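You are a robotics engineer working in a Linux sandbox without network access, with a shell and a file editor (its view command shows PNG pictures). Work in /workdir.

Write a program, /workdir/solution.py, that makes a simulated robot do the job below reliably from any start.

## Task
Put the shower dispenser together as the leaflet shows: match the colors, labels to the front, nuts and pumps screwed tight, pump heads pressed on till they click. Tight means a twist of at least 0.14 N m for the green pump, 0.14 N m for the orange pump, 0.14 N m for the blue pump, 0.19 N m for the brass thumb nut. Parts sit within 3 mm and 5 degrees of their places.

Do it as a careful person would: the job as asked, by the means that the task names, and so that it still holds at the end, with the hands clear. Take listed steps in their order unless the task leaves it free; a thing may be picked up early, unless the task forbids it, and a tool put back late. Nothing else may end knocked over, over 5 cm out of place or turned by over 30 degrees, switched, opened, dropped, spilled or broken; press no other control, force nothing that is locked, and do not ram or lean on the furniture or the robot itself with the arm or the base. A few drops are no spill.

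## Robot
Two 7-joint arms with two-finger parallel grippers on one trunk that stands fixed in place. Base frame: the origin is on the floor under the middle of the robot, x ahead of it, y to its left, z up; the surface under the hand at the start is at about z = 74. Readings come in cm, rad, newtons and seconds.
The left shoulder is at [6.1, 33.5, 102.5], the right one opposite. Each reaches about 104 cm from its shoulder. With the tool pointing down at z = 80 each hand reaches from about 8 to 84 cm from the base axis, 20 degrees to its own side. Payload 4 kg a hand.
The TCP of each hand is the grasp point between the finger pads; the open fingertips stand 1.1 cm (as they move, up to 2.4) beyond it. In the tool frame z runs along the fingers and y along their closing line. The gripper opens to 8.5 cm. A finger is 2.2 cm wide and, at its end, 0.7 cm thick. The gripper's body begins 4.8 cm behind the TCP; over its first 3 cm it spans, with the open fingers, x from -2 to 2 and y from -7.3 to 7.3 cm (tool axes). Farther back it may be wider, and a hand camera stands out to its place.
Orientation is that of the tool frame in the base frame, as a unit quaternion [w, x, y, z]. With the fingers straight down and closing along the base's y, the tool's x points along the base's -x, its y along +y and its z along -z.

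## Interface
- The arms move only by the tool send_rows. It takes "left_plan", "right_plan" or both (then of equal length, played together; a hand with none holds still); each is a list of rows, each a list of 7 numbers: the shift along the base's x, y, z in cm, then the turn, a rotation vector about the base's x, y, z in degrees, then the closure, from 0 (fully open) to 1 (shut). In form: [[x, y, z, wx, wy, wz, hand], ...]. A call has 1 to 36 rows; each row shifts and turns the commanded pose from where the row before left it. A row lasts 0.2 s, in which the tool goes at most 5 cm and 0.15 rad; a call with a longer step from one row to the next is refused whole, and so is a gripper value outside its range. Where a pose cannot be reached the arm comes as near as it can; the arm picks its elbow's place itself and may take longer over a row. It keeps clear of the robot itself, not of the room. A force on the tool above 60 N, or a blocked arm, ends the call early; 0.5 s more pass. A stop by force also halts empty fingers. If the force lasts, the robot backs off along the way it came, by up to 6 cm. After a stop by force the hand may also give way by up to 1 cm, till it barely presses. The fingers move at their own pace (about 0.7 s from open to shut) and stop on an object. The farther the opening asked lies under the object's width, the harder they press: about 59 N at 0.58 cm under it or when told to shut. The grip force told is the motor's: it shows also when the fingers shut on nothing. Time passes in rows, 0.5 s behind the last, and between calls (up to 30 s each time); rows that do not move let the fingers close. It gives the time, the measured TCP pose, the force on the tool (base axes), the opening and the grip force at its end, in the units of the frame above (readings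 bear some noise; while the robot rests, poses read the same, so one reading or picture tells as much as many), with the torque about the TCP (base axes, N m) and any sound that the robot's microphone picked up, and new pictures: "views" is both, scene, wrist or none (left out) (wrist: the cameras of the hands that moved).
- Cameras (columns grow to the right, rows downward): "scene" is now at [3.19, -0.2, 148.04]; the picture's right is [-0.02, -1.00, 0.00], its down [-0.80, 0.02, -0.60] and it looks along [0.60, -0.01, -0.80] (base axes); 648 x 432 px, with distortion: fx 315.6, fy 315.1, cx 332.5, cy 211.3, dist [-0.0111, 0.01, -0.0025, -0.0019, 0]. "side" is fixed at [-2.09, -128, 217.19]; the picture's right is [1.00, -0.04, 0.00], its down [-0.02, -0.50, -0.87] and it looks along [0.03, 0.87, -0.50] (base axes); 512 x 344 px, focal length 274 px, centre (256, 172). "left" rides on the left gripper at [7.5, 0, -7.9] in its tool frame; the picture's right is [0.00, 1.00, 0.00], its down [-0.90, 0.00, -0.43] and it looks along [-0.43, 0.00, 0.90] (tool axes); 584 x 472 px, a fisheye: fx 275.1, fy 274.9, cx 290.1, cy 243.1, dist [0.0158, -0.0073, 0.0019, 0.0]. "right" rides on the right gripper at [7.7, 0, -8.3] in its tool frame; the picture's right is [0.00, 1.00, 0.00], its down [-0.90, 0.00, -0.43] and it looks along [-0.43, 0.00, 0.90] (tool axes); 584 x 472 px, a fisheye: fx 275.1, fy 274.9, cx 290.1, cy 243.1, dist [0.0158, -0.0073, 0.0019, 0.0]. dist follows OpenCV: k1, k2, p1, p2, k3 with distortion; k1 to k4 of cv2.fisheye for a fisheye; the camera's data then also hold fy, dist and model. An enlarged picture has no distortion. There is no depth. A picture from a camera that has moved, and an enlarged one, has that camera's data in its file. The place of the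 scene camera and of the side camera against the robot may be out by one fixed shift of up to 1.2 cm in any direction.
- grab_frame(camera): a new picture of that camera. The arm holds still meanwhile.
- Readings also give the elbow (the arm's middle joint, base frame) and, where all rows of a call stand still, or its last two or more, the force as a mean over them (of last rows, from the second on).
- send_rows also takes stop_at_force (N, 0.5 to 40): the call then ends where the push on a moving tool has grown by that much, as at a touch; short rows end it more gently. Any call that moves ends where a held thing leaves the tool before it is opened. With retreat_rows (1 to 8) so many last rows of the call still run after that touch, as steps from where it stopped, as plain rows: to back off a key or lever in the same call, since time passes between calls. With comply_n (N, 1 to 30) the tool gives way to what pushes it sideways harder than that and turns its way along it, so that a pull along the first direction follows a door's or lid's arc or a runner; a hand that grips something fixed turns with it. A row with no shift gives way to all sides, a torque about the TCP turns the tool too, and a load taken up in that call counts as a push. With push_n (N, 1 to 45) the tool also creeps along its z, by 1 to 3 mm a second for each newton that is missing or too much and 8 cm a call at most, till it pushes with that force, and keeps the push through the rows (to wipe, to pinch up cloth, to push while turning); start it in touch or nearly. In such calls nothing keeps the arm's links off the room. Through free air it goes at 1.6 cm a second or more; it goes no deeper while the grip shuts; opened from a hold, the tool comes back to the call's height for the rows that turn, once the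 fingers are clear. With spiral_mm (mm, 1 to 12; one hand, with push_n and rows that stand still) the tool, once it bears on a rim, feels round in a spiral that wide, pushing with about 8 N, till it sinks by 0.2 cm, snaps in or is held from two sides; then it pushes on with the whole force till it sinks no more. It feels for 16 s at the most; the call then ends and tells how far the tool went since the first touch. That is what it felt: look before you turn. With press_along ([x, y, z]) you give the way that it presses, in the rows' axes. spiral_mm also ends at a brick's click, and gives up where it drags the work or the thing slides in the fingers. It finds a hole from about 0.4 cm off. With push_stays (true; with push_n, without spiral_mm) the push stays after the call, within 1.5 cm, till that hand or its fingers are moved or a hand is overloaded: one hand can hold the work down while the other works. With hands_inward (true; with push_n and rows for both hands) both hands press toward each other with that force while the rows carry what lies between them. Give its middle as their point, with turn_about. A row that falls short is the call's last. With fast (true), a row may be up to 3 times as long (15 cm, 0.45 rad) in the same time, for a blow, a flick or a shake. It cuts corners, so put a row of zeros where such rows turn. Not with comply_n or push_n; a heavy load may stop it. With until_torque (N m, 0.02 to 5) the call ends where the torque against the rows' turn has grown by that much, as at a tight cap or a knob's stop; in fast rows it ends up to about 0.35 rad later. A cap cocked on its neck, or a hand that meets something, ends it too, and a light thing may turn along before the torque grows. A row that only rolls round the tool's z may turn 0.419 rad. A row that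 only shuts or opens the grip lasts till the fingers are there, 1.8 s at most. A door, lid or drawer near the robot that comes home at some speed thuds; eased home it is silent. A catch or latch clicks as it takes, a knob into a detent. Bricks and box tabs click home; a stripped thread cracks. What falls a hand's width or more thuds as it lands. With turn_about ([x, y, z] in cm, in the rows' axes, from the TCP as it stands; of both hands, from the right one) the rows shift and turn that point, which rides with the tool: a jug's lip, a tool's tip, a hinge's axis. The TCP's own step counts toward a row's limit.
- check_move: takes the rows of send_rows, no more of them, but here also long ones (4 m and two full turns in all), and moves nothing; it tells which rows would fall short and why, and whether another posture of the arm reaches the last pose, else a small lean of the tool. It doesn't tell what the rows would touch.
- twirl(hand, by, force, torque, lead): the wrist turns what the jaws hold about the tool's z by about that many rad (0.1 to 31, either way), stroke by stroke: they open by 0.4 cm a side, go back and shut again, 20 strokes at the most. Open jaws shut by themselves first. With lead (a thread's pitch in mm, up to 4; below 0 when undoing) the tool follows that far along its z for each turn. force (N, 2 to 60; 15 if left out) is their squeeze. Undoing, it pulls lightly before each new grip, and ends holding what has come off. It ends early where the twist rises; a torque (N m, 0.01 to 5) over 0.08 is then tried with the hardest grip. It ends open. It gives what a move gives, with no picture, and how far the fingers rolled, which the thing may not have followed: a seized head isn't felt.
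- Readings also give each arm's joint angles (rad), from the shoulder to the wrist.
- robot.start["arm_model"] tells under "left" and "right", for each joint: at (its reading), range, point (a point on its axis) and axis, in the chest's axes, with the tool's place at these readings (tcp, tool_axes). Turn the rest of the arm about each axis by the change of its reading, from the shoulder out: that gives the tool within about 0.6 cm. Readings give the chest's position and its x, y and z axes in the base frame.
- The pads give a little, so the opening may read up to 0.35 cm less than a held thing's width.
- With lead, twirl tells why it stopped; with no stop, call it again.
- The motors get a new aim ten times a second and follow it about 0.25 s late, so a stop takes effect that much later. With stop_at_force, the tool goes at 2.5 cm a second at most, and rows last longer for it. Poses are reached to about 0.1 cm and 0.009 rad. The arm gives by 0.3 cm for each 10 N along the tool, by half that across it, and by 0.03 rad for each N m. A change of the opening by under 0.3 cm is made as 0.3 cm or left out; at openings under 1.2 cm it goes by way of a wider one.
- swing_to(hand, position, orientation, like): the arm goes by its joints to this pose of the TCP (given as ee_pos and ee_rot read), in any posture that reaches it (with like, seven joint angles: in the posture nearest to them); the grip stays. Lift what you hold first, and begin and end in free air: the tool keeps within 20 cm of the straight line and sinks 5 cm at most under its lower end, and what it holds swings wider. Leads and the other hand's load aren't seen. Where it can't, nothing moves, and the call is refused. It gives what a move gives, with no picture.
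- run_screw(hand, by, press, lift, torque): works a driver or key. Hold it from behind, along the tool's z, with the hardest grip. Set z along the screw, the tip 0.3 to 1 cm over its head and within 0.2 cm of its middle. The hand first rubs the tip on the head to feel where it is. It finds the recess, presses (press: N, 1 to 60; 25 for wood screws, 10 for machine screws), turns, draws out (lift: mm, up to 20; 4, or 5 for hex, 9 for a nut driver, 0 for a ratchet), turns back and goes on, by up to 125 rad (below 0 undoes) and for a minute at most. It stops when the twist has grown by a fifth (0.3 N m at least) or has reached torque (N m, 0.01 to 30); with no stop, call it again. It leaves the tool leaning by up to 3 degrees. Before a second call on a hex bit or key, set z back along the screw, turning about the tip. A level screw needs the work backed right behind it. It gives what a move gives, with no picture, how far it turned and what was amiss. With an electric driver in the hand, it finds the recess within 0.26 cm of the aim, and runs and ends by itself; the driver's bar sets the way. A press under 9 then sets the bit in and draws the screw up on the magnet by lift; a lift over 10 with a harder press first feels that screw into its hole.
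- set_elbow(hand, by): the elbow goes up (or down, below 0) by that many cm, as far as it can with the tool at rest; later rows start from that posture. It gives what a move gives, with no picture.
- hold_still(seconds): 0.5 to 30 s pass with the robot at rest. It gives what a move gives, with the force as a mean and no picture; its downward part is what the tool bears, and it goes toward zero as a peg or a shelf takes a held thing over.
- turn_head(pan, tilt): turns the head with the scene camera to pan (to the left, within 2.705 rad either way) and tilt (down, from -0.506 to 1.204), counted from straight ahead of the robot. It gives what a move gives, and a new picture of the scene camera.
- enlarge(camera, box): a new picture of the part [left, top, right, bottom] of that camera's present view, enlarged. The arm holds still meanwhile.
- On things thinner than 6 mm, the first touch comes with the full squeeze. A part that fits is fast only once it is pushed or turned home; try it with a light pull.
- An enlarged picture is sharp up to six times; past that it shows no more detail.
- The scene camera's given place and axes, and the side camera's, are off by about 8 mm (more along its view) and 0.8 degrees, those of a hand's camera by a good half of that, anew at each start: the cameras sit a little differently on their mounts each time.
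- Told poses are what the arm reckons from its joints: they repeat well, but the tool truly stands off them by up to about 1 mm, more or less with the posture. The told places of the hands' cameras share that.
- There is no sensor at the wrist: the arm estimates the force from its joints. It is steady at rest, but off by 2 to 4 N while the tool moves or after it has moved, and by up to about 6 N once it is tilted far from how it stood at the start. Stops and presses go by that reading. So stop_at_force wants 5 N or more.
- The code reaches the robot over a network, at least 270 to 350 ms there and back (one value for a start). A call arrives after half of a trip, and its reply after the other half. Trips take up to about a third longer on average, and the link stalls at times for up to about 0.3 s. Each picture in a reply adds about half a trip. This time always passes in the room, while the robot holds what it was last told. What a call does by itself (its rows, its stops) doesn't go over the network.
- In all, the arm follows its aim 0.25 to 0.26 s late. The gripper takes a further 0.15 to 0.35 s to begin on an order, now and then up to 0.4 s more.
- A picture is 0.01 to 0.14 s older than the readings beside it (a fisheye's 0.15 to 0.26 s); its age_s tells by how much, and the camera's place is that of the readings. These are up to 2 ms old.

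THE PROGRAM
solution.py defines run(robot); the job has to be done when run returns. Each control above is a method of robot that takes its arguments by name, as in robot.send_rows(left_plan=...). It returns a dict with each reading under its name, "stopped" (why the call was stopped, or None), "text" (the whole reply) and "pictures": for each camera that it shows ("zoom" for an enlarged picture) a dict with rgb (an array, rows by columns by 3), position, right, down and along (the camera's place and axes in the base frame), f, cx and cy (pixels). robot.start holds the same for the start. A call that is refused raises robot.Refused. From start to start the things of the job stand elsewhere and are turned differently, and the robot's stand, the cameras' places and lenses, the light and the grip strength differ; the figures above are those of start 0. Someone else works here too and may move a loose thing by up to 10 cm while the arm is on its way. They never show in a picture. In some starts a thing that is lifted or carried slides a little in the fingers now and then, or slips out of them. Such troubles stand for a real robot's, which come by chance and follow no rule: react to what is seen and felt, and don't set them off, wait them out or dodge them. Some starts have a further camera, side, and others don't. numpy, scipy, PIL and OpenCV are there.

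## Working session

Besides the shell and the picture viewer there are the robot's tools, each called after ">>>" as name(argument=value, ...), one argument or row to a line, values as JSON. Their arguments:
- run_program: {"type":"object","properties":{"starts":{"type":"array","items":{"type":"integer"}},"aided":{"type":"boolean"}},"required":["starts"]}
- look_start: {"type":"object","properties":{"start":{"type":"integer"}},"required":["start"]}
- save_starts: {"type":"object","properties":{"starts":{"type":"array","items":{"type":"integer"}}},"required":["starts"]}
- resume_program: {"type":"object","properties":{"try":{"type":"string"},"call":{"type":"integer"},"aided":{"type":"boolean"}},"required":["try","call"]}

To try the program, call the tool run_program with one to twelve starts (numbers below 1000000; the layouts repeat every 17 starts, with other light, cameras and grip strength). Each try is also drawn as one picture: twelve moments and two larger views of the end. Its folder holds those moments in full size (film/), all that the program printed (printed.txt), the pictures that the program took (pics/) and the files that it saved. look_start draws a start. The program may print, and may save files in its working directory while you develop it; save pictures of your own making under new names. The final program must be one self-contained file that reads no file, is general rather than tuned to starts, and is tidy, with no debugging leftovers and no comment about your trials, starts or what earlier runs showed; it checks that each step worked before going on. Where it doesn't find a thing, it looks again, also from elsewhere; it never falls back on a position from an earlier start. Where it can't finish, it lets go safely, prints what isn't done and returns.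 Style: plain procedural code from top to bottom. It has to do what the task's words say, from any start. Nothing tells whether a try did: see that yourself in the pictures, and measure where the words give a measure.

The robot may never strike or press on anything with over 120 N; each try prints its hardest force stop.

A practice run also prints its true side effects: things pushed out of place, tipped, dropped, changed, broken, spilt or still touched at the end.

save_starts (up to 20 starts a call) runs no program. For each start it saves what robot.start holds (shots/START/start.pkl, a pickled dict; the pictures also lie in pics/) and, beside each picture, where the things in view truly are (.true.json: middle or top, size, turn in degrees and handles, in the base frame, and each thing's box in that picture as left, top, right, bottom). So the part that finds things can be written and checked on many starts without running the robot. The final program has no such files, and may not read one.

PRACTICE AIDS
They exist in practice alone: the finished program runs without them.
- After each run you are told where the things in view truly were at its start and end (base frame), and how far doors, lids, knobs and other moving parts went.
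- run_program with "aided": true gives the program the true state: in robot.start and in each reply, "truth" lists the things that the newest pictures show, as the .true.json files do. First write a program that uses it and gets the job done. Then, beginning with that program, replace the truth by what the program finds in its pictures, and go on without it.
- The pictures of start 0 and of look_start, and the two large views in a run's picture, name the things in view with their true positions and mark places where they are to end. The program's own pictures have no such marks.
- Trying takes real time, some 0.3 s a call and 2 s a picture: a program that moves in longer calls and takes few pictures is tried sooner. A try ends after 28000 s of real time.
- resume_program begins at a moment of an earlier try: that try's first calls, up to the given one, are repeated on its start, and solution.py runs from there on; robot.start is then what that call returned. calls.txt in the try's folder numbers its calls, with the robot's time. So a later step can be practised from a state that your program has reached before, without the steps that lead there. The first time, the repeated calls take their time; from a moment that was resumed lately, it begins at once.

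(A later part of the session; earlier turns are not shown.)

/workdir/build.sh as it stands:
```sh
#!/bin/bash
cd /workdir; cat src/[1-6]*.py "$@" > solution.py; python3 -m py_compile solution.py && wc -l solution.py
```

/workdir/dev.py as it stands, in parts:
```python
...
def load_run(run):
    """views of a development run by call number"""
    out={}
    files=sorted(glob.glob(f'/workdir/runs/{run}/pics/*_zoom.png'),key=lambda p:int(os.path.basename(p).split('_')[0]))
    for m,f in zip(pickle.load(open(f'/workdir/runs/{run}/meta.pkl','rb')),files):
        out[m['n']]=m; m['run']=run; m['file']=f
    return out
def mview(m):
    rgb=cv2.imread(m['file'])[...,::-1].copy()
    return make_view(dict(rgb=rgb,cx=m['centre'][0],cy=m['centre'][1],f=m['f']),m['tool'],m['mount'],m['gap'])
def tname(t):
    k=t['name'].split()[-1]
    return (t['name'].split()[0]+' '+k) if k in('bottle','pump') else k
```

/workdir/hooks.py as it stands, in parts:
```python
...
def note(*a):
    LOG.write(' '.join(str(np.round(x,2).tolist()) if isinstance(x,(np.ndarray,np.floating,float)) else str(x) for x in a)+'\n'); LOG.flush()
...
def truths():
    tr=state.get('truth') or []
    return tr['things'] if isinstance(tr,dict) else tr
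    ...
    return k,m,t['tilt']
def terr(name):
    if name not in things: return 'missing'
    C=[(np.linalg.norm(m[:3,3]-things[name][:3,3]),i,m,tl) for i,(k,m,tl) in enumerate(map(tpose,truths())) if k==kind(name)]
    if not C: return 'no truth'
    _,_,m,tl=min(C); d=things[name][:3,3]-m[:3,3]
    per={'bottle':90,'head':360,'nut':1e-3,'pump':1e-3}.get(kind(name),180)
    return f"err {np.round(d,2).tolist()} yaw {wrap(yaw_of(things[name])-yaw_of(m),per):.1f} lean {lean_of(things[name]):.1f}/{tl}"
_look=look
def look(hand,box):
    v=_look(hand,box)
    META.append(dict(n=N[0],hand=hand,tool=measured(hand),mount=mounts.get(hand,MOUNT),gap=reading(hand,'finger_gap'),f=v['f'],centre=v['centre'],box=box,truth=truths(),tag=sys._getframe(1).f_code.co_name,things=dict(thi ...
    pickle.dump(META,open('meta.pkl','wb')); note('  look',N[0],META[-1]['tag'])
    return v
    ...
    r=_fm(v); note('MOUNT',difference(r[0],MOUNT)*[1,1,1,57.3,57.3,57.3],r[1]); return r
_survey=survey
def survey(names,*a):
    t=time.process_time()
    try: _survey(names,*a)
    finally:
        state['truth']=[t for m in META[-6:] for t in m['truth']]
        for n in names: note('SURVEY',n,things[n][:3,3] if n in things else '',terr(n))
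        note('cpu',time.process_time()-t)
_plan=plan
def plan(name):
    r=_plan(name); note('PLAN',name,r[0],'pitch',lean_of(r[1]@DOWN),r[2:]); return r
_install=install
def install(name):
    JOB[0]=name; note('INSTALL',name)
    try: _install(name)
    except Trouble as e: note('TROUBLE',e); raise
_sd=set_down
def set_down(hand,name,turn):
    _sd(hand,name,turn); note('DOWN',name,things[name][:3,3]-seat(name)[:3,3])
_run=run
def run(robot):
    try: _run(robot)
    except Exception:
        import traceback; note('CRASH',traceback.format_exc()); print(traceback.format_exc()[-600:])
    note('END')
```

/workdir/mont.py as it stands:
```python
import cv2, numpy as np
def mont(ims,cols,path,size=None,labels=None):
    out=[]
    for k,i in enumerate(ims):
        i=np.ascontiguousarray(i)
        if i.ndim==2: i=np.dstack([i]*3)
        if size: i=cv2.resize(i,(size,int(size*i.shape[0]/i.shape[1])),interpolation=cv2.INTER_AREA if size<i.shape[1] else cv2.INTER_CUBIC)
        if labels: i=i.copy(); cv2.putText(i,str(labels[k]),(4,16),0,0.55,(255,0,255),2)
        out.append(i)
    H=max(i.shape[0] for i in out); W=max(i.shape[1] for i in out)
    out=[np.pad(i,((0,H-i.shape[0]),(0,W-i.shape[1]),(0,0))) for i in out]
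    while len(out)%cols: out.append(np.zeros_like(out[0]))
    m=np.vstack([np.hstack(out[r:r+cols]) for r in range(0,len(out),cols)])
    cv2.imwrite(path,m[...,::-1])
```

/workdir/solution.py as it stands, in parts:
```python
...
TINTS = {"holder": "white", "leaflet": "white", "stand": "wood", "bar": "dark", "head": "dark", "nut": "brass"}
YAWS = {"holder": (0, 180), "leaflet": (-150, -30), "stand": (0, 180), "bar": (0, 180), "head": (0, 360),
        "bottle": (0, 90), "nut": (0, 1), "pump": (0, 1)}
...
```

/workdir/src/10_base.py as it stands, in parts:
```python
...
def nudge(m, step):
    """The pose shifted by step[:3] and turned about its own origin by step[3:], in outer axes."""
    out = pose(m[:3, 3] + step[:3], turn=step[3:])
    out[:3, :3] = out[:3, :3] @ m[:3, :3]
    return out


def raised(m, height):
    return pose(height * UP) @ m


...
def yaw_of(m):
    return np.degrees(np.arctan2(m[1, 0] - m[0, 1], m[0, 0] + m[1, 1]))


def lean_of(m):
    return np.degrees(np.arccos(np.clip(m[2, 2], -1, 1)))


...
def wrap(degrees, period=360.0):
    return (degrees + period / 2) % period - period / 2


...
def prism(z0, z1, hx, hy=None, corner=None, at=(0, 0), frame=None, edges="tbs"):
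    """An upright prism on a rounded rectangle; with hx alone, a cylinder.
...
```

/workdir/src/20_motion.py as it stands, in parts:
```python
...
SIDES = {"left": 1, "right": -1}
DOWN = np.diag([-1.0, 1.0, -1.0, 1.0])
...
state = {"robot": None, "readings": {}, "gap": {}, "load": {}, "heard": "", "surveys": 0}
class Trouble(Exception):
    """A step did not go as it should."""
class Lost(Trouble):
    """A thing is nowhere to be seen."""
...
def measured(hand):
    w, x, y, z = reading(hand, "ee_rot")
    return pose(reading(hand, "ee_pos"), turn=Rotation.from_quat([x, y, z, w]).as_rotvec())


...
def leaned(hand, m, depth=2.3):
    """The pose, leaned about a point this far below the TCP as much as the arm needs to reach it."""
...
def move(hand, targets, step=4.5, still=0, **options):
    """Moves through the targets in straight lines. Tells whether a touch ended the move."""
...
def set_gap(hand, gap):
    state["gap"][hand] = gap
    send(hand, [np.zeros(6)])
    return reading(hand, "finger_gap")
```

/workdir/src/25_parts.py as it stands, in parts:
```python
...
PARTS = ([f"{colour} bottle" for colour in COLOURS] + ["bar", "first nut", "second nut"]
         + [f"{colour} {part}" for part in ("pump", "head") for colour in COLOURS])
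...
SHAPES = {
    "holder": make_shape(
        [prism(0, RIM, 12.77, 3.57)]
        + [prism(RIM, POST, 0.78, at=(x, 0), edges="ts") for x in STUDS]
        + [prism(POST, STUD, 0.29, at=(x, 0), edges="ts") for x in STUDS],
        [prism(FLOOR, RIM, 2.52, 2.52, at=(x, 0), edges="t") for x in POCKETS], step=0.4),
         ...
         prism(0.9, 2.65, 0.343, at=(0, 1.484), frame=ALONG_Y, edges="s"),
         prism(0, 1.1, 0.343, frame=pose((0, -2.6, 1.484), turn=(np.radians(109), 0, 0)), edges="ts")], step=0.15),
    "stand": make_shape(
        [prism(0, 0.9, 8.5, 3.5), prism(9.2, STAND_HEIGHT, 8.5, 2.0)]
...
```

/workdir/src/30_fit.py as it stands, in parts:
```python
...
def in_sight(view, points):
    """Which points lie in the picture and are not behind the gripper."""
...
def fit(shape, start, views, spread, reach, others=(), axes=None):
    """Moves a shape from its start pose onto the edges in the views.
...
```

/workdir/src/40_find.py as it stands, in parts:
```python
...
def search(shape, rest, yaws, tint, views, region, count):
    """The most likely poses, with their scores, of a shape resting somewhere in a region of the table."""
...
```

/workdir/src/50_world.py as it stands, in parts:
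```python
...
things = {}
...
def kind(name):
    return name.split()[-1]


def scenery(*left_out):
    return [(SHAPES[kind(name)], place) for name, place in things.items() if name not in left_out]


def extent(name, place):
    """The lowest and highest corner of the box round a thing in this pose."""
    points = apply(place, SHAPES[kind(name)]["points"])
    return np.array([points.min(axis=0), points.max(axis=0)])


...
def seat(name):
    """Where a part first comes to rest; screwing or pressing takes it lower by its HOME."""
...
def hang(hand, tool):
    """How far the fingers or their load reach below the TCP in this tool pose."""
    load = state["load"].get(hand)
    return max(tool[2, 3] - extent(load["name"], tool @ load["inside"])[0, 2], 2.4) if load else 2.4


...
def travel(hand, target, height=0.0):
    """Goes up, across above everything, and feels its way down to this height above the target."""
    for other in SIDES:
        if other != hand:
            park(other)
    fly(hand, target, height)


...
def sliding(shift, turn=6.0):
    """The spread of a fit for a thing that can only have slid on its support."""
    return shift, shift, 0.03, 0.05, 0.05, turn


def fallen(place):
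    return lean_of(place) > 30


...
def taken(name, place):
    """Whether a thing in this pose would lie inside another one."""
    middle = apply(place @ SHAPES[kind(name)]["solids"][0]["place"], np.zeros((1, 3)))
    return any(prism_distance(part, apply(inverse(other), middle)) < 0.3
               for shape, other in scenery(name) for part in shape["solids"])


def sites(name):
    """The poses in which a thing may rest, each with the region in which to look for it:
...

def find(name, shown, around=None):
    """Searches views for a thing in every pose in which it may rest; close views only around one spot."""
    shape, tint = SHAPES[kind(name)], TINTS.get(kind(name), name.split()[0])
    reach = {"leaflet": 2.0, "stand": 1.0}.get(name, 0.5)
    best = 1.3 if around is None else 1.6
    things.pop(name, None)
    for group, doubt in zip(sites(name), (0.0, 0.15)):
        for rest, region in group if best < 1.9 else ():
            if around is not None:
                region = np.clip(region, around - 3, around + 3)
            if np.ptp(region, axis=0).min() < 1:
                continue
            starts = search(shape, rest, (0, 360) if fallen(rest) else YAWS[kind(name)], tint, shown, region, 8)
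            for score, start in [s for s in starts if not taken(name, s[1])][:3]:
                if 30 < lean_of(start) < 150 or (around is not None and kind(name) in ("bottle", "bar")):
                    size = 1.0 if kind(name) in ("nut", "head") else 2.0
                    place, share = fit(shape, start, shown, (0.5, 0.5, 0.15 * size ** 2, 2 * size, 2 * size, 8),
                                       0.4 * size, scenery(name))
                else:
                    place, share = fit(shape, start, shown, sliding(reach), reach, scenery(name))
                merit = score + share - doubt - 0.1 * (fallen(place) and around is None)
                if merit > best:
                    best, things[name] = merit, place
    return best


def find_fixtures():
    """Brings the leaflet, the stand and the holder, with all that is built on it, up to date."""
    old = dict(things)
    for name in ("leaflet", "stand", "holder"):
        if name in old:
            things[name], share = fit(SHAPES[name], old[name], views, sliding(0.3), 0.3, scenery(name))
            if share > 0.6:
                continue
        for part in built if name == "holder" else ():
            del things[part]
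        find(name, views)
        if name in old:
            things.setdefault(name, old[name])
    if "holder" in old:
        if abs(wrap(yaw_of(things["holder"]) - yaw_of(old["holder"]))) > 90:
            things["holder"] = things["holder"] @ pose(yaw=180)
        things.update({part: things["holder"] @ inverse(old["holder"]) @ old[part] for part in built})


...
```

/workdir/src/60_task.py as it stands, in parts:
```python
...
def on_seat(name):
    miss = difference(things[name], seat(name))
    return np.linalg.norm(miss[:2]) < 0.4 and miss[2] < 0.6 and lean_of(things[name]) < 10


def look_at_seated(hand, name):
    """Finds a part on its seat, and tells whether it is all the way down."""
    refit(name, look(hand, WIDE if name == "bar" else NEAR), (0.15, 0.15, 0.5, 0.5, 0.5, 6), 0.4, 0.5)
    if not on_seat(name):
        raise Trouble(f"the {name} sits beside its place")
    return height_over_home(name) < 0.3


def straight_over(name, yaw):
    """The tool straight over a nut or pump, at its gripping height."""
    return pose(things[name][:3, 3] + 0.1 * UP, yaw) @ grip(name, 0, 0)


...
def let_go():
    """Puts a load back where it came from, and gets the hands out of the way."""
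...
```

```bash
cd /workdir; python3 - <<'E'
def sub(f,a,b):
    s=open(f).read(); assert s.count(a)==1,(f,a,s.count(a)); open(f,'w').write(s.replace(a,b))
def between(f,a,b,new):
    s=open(f).read(); i=s.index(a); j=s.index(b,i) if b else len(s); open(f,'w').write(s[:i]+new+s[j:])
f='src/50_world.py'
between(f,'def find(name, shown','def find_fixtures','''def candidates(name, rest, region, shown, close):
    """Fitted poses of a thing that rests like this somewhere in the region, each with its merit."""
    shape, tint = SHAPES[kind(name)], TINTS.get(kind(name), name.split()[0])
    first, last = (0, 360) if fallen(rest) else YAWS[kind(name)]
    large = kind(name) not in ("nut", "head")
    if 30 < lean_of(rest) < 150 or (close and kind(name) in ("bottle", "bar")):
        spread, reach = ((0.5, 0.5, 0.6, 4, 4, 8), 0.8) if large else ((0.5, 0.5, 0.15, 2, 2, 12), 0.4)
    else:
        reach = {"leaflet": 2.0, "stand": 1.0}.get(name, 0.5)
        spread = sliding(reach)
    sector = 60 if close else 360
    for yaw in range(first, last, sector):
        starts = search(shape, rest, (yaw, min(yaw + sector, last)), tint, shown, region, 8)
        for score, start in [s for s in starts if not taken(name, s[1])][:1 if close else 3]:
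            place, share = fit(shape, start, shown, spread, reach, scenery(name))
            yield (0.5 * score + 0.65 if close else score - 0.1 * fallen(rest)) + share, place


def find(name, shown, around=None):
    """Searches views for a thing in every pose in which it may rest, close views only around one spot.
    Gives the merit of what it found."""
    best = 1.3 if around is None else 1.65
    things.pop(name, None)
    for group, doubt in zip(sites(name), (0.0, 0.15)):
        for rest, region in group if best < 1.9 else ():
            region = region if around is None else np.clip(region, around - 3, around + 3)
            if np.ptp(region, axis=0).min() > 1:
                for merit, place in candidates(name, rest, region, shown, around is not None):
                    if merit - doubt > best:
                        best, things[name] = merit - doubt, place
    return best


''')
sub('src/25_parts.py','''turn=(np.radians(109), 0, 0)), edges="ts")], step=0.15),''','''turn=(np.radians(109), 0, 0)), edges="ts")],
        [prism(0.14, 1.0, 0.42, edges="b")], step=0.15),''')
E
cat > r5.py <<'E'
from dev import *
import sys
for run in sys.argv[1:]:
    R=load_run(run)
    for n,m in R.items():
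        name=m['job']
        if m['tag'] not in('take','drop') or kind(name) not in('head',): continue
        v=mview(m)
        for t in m['truth']:
            if tname(t)!=kind(name) or t['centre'][2]<73: continue
            c=np.array(t['centre'])
            if not in_sight(v,c[None])[0] or (m['tag']=='take' and np.linalg.norm(c[:2]-m['tool'][:2,3])>2) or (m['tag']=='drop' and t['tilt']<95): continue
            t0=time.time()
            print(run[4:],n,m['tag'],kind(name),t['tilt'],[round(float(max(x[0] for x in candidates(name,rest,np.array([c[:2]-3,c[:2]+3]),[v],True))),2) for rest,_ in sites(name)[0]],round(time.time()-t0),flush=True)
E
(timeout 570 python3 r5.py 013_start19 013_start20 > o1.txt 2>&1 &  timeout 570 python3 r5.py 013_start21 013_start22 > o2.txt 2>&1; wait); cat o1.txt o2.txt | sort -k4,5 | cut -c6-
```

```text
19 25 take head 0 [1.88, 1.71, 1.73, 1.88] 2
19 32 take head 0 [1.95, 1.69, 1.65, 1.71] 2
20 25 take head 0 [1.82, 1.46, 1.36, 1.81] 2
20 32 take head 0 [2.06, 1.55, 1.5, 1.81] 2
20 39 take head 0 [2.02, 1.65, 1.49, 1.75] 2
21 26 take head 0 [2.11, 1.59, 1.58, 1.85] 2
21 33 take head 0 [2.15, 1.54, 1.58, 1.82] 2
21 40 take head 0 [2.11, 1.54, 1.55, 1.81] 2
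22 25 take head 0 [2.15, 1.61, 1.65, 1.88] 2
22 32 take head 0 [2.1, 1.68, 1.65, 1.91] 2
22 39 take head 0 [1.92, 1.69, 1.66, 1.95] 2
19 36 drop head 180 [2.16, 1.77, 1.84, 2.22] 2
20 36 drop head 180 [2.0, 1.78, 1.8, 2.2] 2
```

```bash
cd /workdir; python3 - <<'E'
def sub(f,a,b):
    s=open(f).read(); assert s.count(a)==1,(f,a,s.count(a)); open(f,'w').write(s.replace(a,b))
def between(f,a,b,new):
    s=open(f).read(); i=s.index(a); j=s.index(b,i) if b else len(s); open(f,'w').write(s[:i]+new+s[j:])
f='hooks.py'
between(f,'def terr(name):','_look=look','''def terr(name):
    if name not in things: return 'missing'
    if fallen(things[name]):
        c=extent(name,things[name]).mean(0); C=[(np.linalg.norm(t['centre']-c),i,t) for i,t in enumerate(truths()) if t['name'].split()[-1]==kind(name)]
        if not C: return 'no truth'
        t=min(C)[2]; return f"err {np.round(c-t['centre'],2).tolist()} lean {lean_of(things[name]):.1f}/{t['tilt']}"
    C=[(np.linalg.norm(m[:3,3]-things[name][:3,3]),i,m,tl) for i,(k,m,tl) in enumerate(map(tpose,truths())) if k==kind(name)]
    if not C: return 'no truth'
    _,_,m,tl=min(C); d=things[name][:3,3]-m[:3,3]
    per={'bottle':90,'head':360,'nut':1e-3,'pump':1e-3}.get(kind(name),180)
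    return f"err {np.round(d,2).tolist()} yaw {wrap(yaw_of(things[name])-yaw_of(m),per):.1f} lean {lean_of(things[name]):.1f}/{tl}"
''')
sub(f,"tag=sys._getframe(1).f_code.co_name,","tag=sys._getframe(1+(sys._getframe(1).f_code.co_name=='add_view')).f_code.co_name,")
between(f,'_survey=survey','_install=install','''_survey=survey
def survey():
    t=time.process_time()
    try: _survey()
    finally:
        state['truth']=[t for m in META[-6:] for t in m['truth']]
        for n in ['holder','stand']+PARTS[len(built):]: note('SURVEY',n,things[n][:3,3] if n in things else '',MER.get(n),terr(n))
        note('cpu',time.process_time()-t)
_find=find; MER={}
def find(name,*a):
    MER[name]=r=_find(name,*a); return r
_cand=candidates; CAND=[]
def candidates(name,rest,*a):
    C=list(_cand(name,rest,*a))
    if C: CAND.append(f'{lean_of(rest):.0f}:{max(c[0] for c in C):.2f}')
    return C
_examine=examine
def examine(name):
    CAND.clear()
    try: _examine(name)
    finally: note('EXAMINE',name,CAND,things[name][:3,3] if name in things else '',terr(name))
_choose=choose
def choose(name,ways):
    w=_choose(name,ways); note('PLAN',name,w['hand'],'pitch',lean_of(things[name]@w['hold']@DOWN),lean_of(w['end']@w['hold']@DOWN),'end',w['end'][:3,3],'cost',w['cost']); return w
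''')
sub(f,"note('DOWN',name,things[name][:3,3]-seat(name)[:3,3])","note('DOWN',name,(measured(hand)@state['load'][hand]['inside'])[:3,3]-seat(name)[:3,3])")
E
cat > chaos.py <<'E'
PLANS={}
exec(open('/workdir/chaos_plans.txt').read()) if False else None
#PLANS#
CHAOS=[]; RNG=np.random.default_rng(3)
_sd2=set_down
def set_down(hand,name,turn):
    if name in CHAOS:
        CHAOS.remove(name)
        here=measured(hand); level=max(extent(n,p)[1,2] for n,p in things.items() if n not in('leaflet',name))+2+hang(hand,here)
        top=raised(here,level-here[2,3]); way=seat(name)[:3,3]-top[:3,3]; way[2]=0
        goal=nudge(top,np.r_[way*(RNG.uniform(0.6,0.7) if kind(name)=='pump' else RNG.uniform(0.25,0.6)),0,0,0])
        move(hand,[leaned(hand,top),leaned(hand,goal)],still=1)
        state['load'].pop(hand); set_gap(hand,8.5); note('CHAOS drop',name)
        raise Trouble('dropped on purpose')
    _sd2(hand,name,turn)
_st=screw_tight
def screw_tight(name):
    if not NOSCREW[0]: return _st(name)
    hand=min(SIDES,key=lambda h:np.linalg.norm(measured(h)[:2,3]-things[name][:2,3]))
    if lean_of(measured(hand)@DOWN)>20: travel(hand,leaned(hand,straight_over(name,yaw_of(measured(hand)@DOWN))),6)
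    note('SEATED',look_at_seated(hand,name))
NOSCREW=[False]
_sv2=survey
def survey():
    _sv2()
    if NOSCREW[0]:
        for n in PARTS[len(built):]:
            if kind(n) in('nut','head') and MER.get(n,2)<1.65 and n==PARTS[len(built)] and not on_seat(n): raise Lost('weak')
_run2=run
def run(robot):
    key=round(robot.start['left_ee_pos'][0]+robot.start['right_ee_pos'][1],2)
    if key in PLANS: CHAOS[:]=PLANS[key]; NOSCREW[0]=True
    note('MODE',key,CHAOS)
    global survey
    sv=survey
    def survey():
        try: sv()
        except Lost:
            if not NOSCREW[0] or kind(PARTS[len(built)]) not in('nut','head'): raise
            gone=PARTS.pop(len(built)); things.pop(gone,None); note('SKIP',gone); raise Trouble('skipped')
    _run2(robot)
E
echo ok
```

```text
ok
```

>>> save_starts(
  starts=[35,36,40,47,41,42,43,44],
)

```text
shots/35: start.pkl, pics/000_scene.true.json, pics/000_right.true.json, pics/000_left.true.json, pics/000_side.true.json
shots/36: start.pkl, pics/000_scene.true.json, pics/000_right.true.json, pics/000_left.true.json, pics/000_side.true.json
shots/40: start.pkl, pics/000_scene.true.json, pics/000_right.true.json, pics/000_left.true.json, pics/000_side.true.json
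shots/47: start.pkl, pics/000_scene.true.json, pics/000_right.true.json, pics/000_left.true.json, pics/000_side.true.json
shots/41: start.pkl, pics/000_scene.true.json, pics/000_right.true.json, pics/000_left.true.json, pics/000_side.true.json
shots/42: start.pkl, pics/000_scene.true.json, pics/000_right.true.json, pics/000_left.true.json, pics/000_side.true.json
shots/43: start.pkl, pics/000_scene.true.json, pics/000_right.true.json, pics/000_left.true.json, pics/000_side.true.json
shots/44: start.pkl, pics/000_scene.true.json, pics/000_right.true.json, pics/000_left.true.json, pics/000_side.true.json
```

```bash
cd /workdir; python3 - <<'E'
import pickle
s=open('chaos.py').read()
s=s.replace("PLANS={}\nexec(open('/workdir/chaos_plans.txt').read()) if False else None\n#PLANS#\n","")
s=s.replace("    if key in PLANS: CHAOS[:]=PLANS[key]; NOSCREW[0]=True\n","""    if key in PLANS:
        order=[n.strip('*') for n in PLANS[key]]; CHAOS[:]=[n.strip('*') for n in PLANS[key] if '*' in n]; NOSCREW[0]=True
        PARTS[:]=order+[n for n in PARTS if n not in order]; ORDER[:]=order
""")
s+='''ORDER=[]
_in2=install
def install(name):
    if ORDER and name not in ORDER: let_go(); raise RuntimeError('test over')
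    _in2(name)
'''
open('chaos.py','w').write(s)
E
cat > mkplans.py <<'E'
import pickle,sys
N={'gb':'green bottle','ob':'orange bottle','bb':'blue bottle','bar':'bar','n1':'first nut','n2':'second nut','gp':'green pump','op':'orange pump','bp':'blue pump','gh':'green head','oh':'orange head','bh':'blue head'}
P={}
for a in sys.argv[1:]:
    n,l=a.split(':'); s=pickle.load(open(f'shots/{n}/start.pkl','rb'))
    P[round(s['left_ee_pos'][0]+s['right_ee_pos'][1],2)]=[N[x.strip('*')]+'*'*('*' in x) for x in l.split(',')]
open('plans.py','w').write(f'PLANS={P}\n'); print(P)
E
python3 mkplans.py '36:gb*,gp*,gh*,n1*,n2*' '40:n1*,ob*,op*,oh*,bb,bp,bh*'; ./build.sh hooks.py plans.py chaos.py; timeout 500 python3 fake.py 0.5 4 | cut -c1-600
```

```text
{24.94: ['green bottle*', 'green pump*', 'green head*', 'first nut*', 'second nut*'], 16.59: ['first nut*', 'orange bottle*', 'orange pump*', 'orange head*', 'blue bottle', 'blue pump', 'blue head*']}
1558 solution.py
The dispenser is together.
4 cpu 10 t 780 pics 76 {'slack': (1.3, 'blue bottle'), 'room': (0.4, 'blue head/blue pump'), 'j7': (166.0, 'blue head'), 'bend': (104.0, 'orange bottle'), 'under': (16.0, 'green head'), 'table': (2.0, 'first nut')} 
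     | gbo l0>0(1) | obo l0>0(0) | bbo l0>0(0) | bba l0>0(1) | fnu F90@50,26 l36>54(4) l0>0(3) | snu r0>0(3) | gpu r0>0(3) | opu r0>0(3) | bpu F90@54,26 l0>0(0) l55>35(6) | ghe F-85@72,40 l55>30(1) l0>0(0) | ohe r0>0(2) | bhe r0>0(3)
```

>>> run_program(
  starts=[35,47,36,40],
  aided=true,
)

```text
start 35: the program ran to its end; ended at 2318 s after 713 calls; force stops 0; side effects: none; picture: runs/015_start35/film.png
truly, at the start (base frame, cm): dispenser holder middle [53.8, -1.6, 80.6], turned -164.0 degrees; green shampoo bottle middle [63.8, 15.3, 80.6], turned -117.0 degrees; orange conditioner bottle middle [55.5, 11.7, 80.6], turned -57.0 degrees; blue body wash bottle middle [65.4, 32.8, 80.6], turned 20.0 degrees; lock bar middle [43.4, 23.4, 74.4], turned 75.0 degrees; green pump middle [64.9, -35.8, 82.1], turned -82.0 degrees; pump head middle [41.5, -15.1, 74.9], turned -55.0 degrees; orange pump middle [63.5, -25.5, 82.1], turned -82.0 degrees; pump head middle [53.8, -26.0, 74.9], turned 49.0 degrees; blue pump middle [64.2, -30.6, 82.1], turned -82.0 degrees; pump head middle [55.0, -33.4, 74.9], turned -26.0 degrees; brass thumb nut middle [44.3, -26.3, 74.7], turned 42.0 degrees; brass thumb nut middle [46.4, -33.5, 74.7], turned -84.0 degrees; pump drying stand middle [64.2, -30.6, 79.0], turned -82.0 degrees
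truly, at the end (base frame, cm): dispenser holder middle [53.8, -1.7, 80.6], turned -164.0 degrees; green shampoo bottle middle [59.7, 0.1, 81.4], turned -164.0 degrees; orange conditioner bottle middle [53.8, -1.6, 81.4], turned -164.0 degrees; blue body wash bottle middle [47.9, -3.4, 81.4], turned -164.0 degrees; lock bar middle [53.9, -1.6, 85.6], turned -164.0 degrees; green pump middle [59.7, 0.1, 84.5], turned -19.0 degrees; pump head middle [47.5, -2.2, 90.3], turned -164.0 degrees; orange pump middle [53.8, -1.6, 84.6], turned -21.0 degrees; pump head middle [59.4, 1.3, 90.3], turned -164.0 degrees; blue pump middle [47.9, -3.4, 84.5], turned -80.0 degrees; pump head middle [53.5, -0.4, 90.3], turned -164.0 degrees; brass thumb nut middle [43.0, -4.8, 86.8], turned 20.0 degrees; brass thumb nut middle [64.5, 1.5, 86.8], turned 135.0 degrees; pump drying stand middle [64.2, -30.6, 79.0], turned -82.0 degrees
Trouble: the first nut slipped out of the right hand.
Trouble: the first nut does not get tight.
The dispenser is together.

start 47: the program ran to its end; ended at 1394 s after 326 calls; force stops 0; side effects: none; picture: runs/015_start47/film.png
truly, at the start (base frame, cm): dispenser holder middle [54.8, -8.4, 80.6], turned -93.0 degrees; green shampoo bottle middle [65.6, -13.1, 80.6], turned 58.0 degrees; orange conditioner bottle middle [55.0, 16.7, 80.6], turned -44.0 degrees; blue body wash bottle middle [74.5, 24.6, 80.6], turned 97.0 degrees; lock bar middle [45.6, -6.8, 74.4], turned -89.0 degrees; green pump middle [66.4, -49.0, 82.1], turned -89.0 degrees; pump head middle [52.8, -27.3, 74.9], turned -99.0 degrees; orange pump middle [66.3, -38.6, 82.1], turned -89.0 degrees; pump head middle [56.1, -34.6, 74.9], turned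 94.0 degrees; blue pump middle [66.4, -43.8, 82.1], turned -89.0 degrees; pump head middle [56.9, -44.6, 74.9], turned 125.0 degrees; brass thumb nut middle [44.0, -29.9, 74.7], turned -58.0 degrees; brass thumb nut middle [49.4, -40.7, 74.7], turned -116.0 degrees; pump drying stand middle [66.4, -43.8, 79.0], turned -89.0 degrees; shower dispenser leaflet middle [80.4, -10.0, 87.3], turned -90.0 degrees
truly, at the end (base frame, cm): dispenser holder middle [54.8, -8.4, 80.6], turned -93.0 degrees; green shampoo bottle middle [55.0, -2.2, 81.4], turned -93.0 degrees; orange conditioner bottle middle [54.8, -8.4, 81.4], turned -94.0 degrees; blue body wash bottle middle [54.5, -14.5, 81.4], turned -93.0 degrees; lock bar middle [54.8, -8.4, 85.6], turned -93.0 degrees; green pump middle [55.0, -2.2, 84.6], turned 72.0 degrees; pump head middle [53.2, -14.4, 90.3], turned -93.0 degrees; orange pump middle [54.8, -8.4, 84.6], turned 56.0 degrees; pump head middle [53.8, -2.1, 90.3], turned -93.0 degrees; blue pump middle [54.5, -14.5, 84.5], turned -17.0 degrees; pump head middle [53.5, -8.3, 90.3], turned -92.0 degrees; brass thumb nut middle [55.3, 2.8, 86.8], turned -14.0 degrees; brass thumb nut middle [54.3, -19.6, 86.8], turned -67.0 degrees; pump drying stand middle [66.4, -43.8, 79.0], turned -90.0 degrees
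The dispenser is together.

start 36: the program ran to its end; ended at 1097 s after 285 calls; force stops 0; side effects: none; picture: runs/015_start36/film.png
truly, at the start (base frame, cm): dispenser holder middle [53.8, -4.9, 80.6], turned 163.0 degrees; green shampoo bottle middle [54.7, 15.7, 80.6], turned -89.0 degrees; orange conditioner bottle middle [62.4, 12.3, 80.6], turned 80.0 degrees; blue body wash bottle middle [67.4, 30.3, 80.6], turned 180.0 degrees; lock bar middle [43.9, 23.8, 74.4], turned -104.0 degrees; green pump middle [69.8, -38.0, 82.1], turned -74.0 degrees; pump head middle [53.9, -17.5, 74.9], turned -81.0 degrees; orange pump middle [66.9, -28.0, 82.1], turned -74.0 degrees; pump head middle [46.8, -25.0, 74.9], turned -85.0 degrees; blue pump middle [68.3, -33.0, 82.1], turned -74.0 degrees; pump head middle [43.2, -30.7, 74.9], turned -39.0 degrees; brass thumb nut middle [43.0, -15.2, 74.7], turned -99.0 degrees; brass thumb nut middle [47.1, -20.1, 74.7], turned -119.0 degrees; shower dispenser leaflet middle [80.3, 4.7, 87.3], turned -90.0 degrees; pump drying stand middle [68.3, -33.0, 79.0], turned -74.0 degrees
truly, at the end (base frame, cm): dispenser holder middle [53.8, -4.9, 80.6], turned 163.0 degrees; green shampoo bottle middle [59.8, -6.8, 81.4], turned 163.0 degrees; orange conditioner bottle middle [62.4, 12.3, 80.6], turned 80.0 degrees; blue body wash bottle middle [67.4, 30.3, 80.6], turned 180.0 degrees; lock bar middle [43.9, 23.8, 74.4], turned -105.0 degrees; green pump middle [44.1, -23.7, 75.6], turned -78.0 degrees; pump head middle [53.9, -17.5, 74.9], turned -81.0 degrees; orange pump middle [66.9, -28.0, 82.1], turned -74.0 degrees; pump head middle [44.9, -26.5, 74.9], turned -95.0 degrees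; blue pump middle [68.3, -33.0, 82.1], turned -74.0 degrees; pump head middle [43.2, -30.7, 74.9], turned -39.0 degrees; brass thumb nut middle [43.0, -15.2, 74.7], turned -99.0 degrees; brass thumb nut middle [47.1, -20.1, 74.7], turned -119.0 degrees; pump drying stand middle [68.3, -33.0, 79.0], turned -74.0 degrees
Trouble: dropped on purpose.
Trouble: the green bottle is not where it should be.
Trouble: dropped on purpose.
Trouble: the right hand met something beside the green pump.
Trouble: the right hand met something beside the green pump.
Trouble: the right hand met something beside the green pump.
Trouble: the right hand met something beside the green pump.
Trouble: the right hand met something beside the green pump.
Not done: green pump, green head, first nut, second nut, orange bottle, blue bottle, bar, orange pump, blue pump, orange head, blue head

start 40: the program ran to its end; ended at 1400 s after 426 calls; force stops 0; side effects: none; picture: runs/015_start40/film.png
truly, at the start (base frame, cm): dispenser holder middle [52.5, -2.6, 80.6], turned -41.0 degrees; green shampoo bottle middle [59.7, 32.0, 80.6], turned 31.0 degrees; orange conditioner bottle middle [57.4, 18.0, 80.6], turned -105.0 degrees; blue body wash bottle middle [70.0, 35.7, 80.6], turned -72.0 degrees; lock bar middle [43.0, 29.3, 74.4], turned -112.0 degrees; green pump middle [70.0, -36.1, 82.1], turned -64.0 degrees; pump head middle [52.6, -18.7, 74.9], turned -95.0 degrees; orange pump middle [65.4, -26.7, 82.1], turned -64.0 degrees; pump head middle [48.9, -29.5, 74.9], turned -18.0 degrees; blue pump middle [67.7, -31.4, 82.1], turned -64.0 degrees; pump head middle [55.4, -35.5, 74.9], turned -65.0 degrees; brass thumb nut middle [45.4, -22.3, 74.7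], turned -108.0 degrees; brass thumb nut middle [40.8, -35.2, 74.7], turned -113.0 degrees; pump drying stand middle [67.7, -31.4, 79.0], turned -64.0 degrees; shower dispenser leaflet middle [79.2, 3.1, 87.3], turned -86.0 degrees
truly, at the end (base frame, cm): dispenser holder middle [52.5, -2.6, 80.6], turned -40.0 degrees; green shampoo bottle middle [59.7, 32.0, 80.6], turned 31.0 degrees; orange conditioner bottle middle [52.5, -2.6, 81.4], turned -40.0 degrees; blue body wash bottle middle [57.3, -6.7, 81.4], turned -40.0 degrees; lock bar middle [43.0, 29.3, 74.4], turned -112.0 degrees; green pump middle [70.0, -36.1, 82.1], turned -64.0 degrees; pump head middle [58.6, -20.1, 74.9], turned -179.0 degrees; orange pump middle [52.5, -2.6, 85.4], turned -171.0 degrees; pump head middle [56.4, -7.7, 91.2], turned -41.0 degrees; blue pump middle [57.3, -6.7, 85.4], turned -29.0 degrees; pump head middle [51.7, -3.6, 91.2], turned -40.0 degrees; brass thumb nut middle [44.0, 4.7, 87.4], turned -77.0 degrees; brass thumb nut middle [40.8, -35.2, 74.7], turned -113.0 degrees; pump drying stand middle [67.7, -31.4, 79.0], turned -64.0 degrees
Trouble: the first nut is not where it should be.
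Trouble: dropped on purpose.
Trouble: dropped on purpose.
Trouble: dropped on purpose.
Trouble: dropped on purpose.
Trouble: dropped on purpose.
Traceback (most recent call last):
  File "solution.py", line 1509, in run
    try: _run(robot)
         ~~~~^^^^^^^
  File "solution.py", line 1401, in run
    install(name)
    ~~~~~~~^^^^^^
  File "solution.py", line 1557, in install
    if ORDER and name not in ORDER: let_go(); raise RuntimeError('test over')
                                              ^^^^^^^^^^^^^^^^^^^^^^^^^^^^^^^
RuntimeError: test over
```

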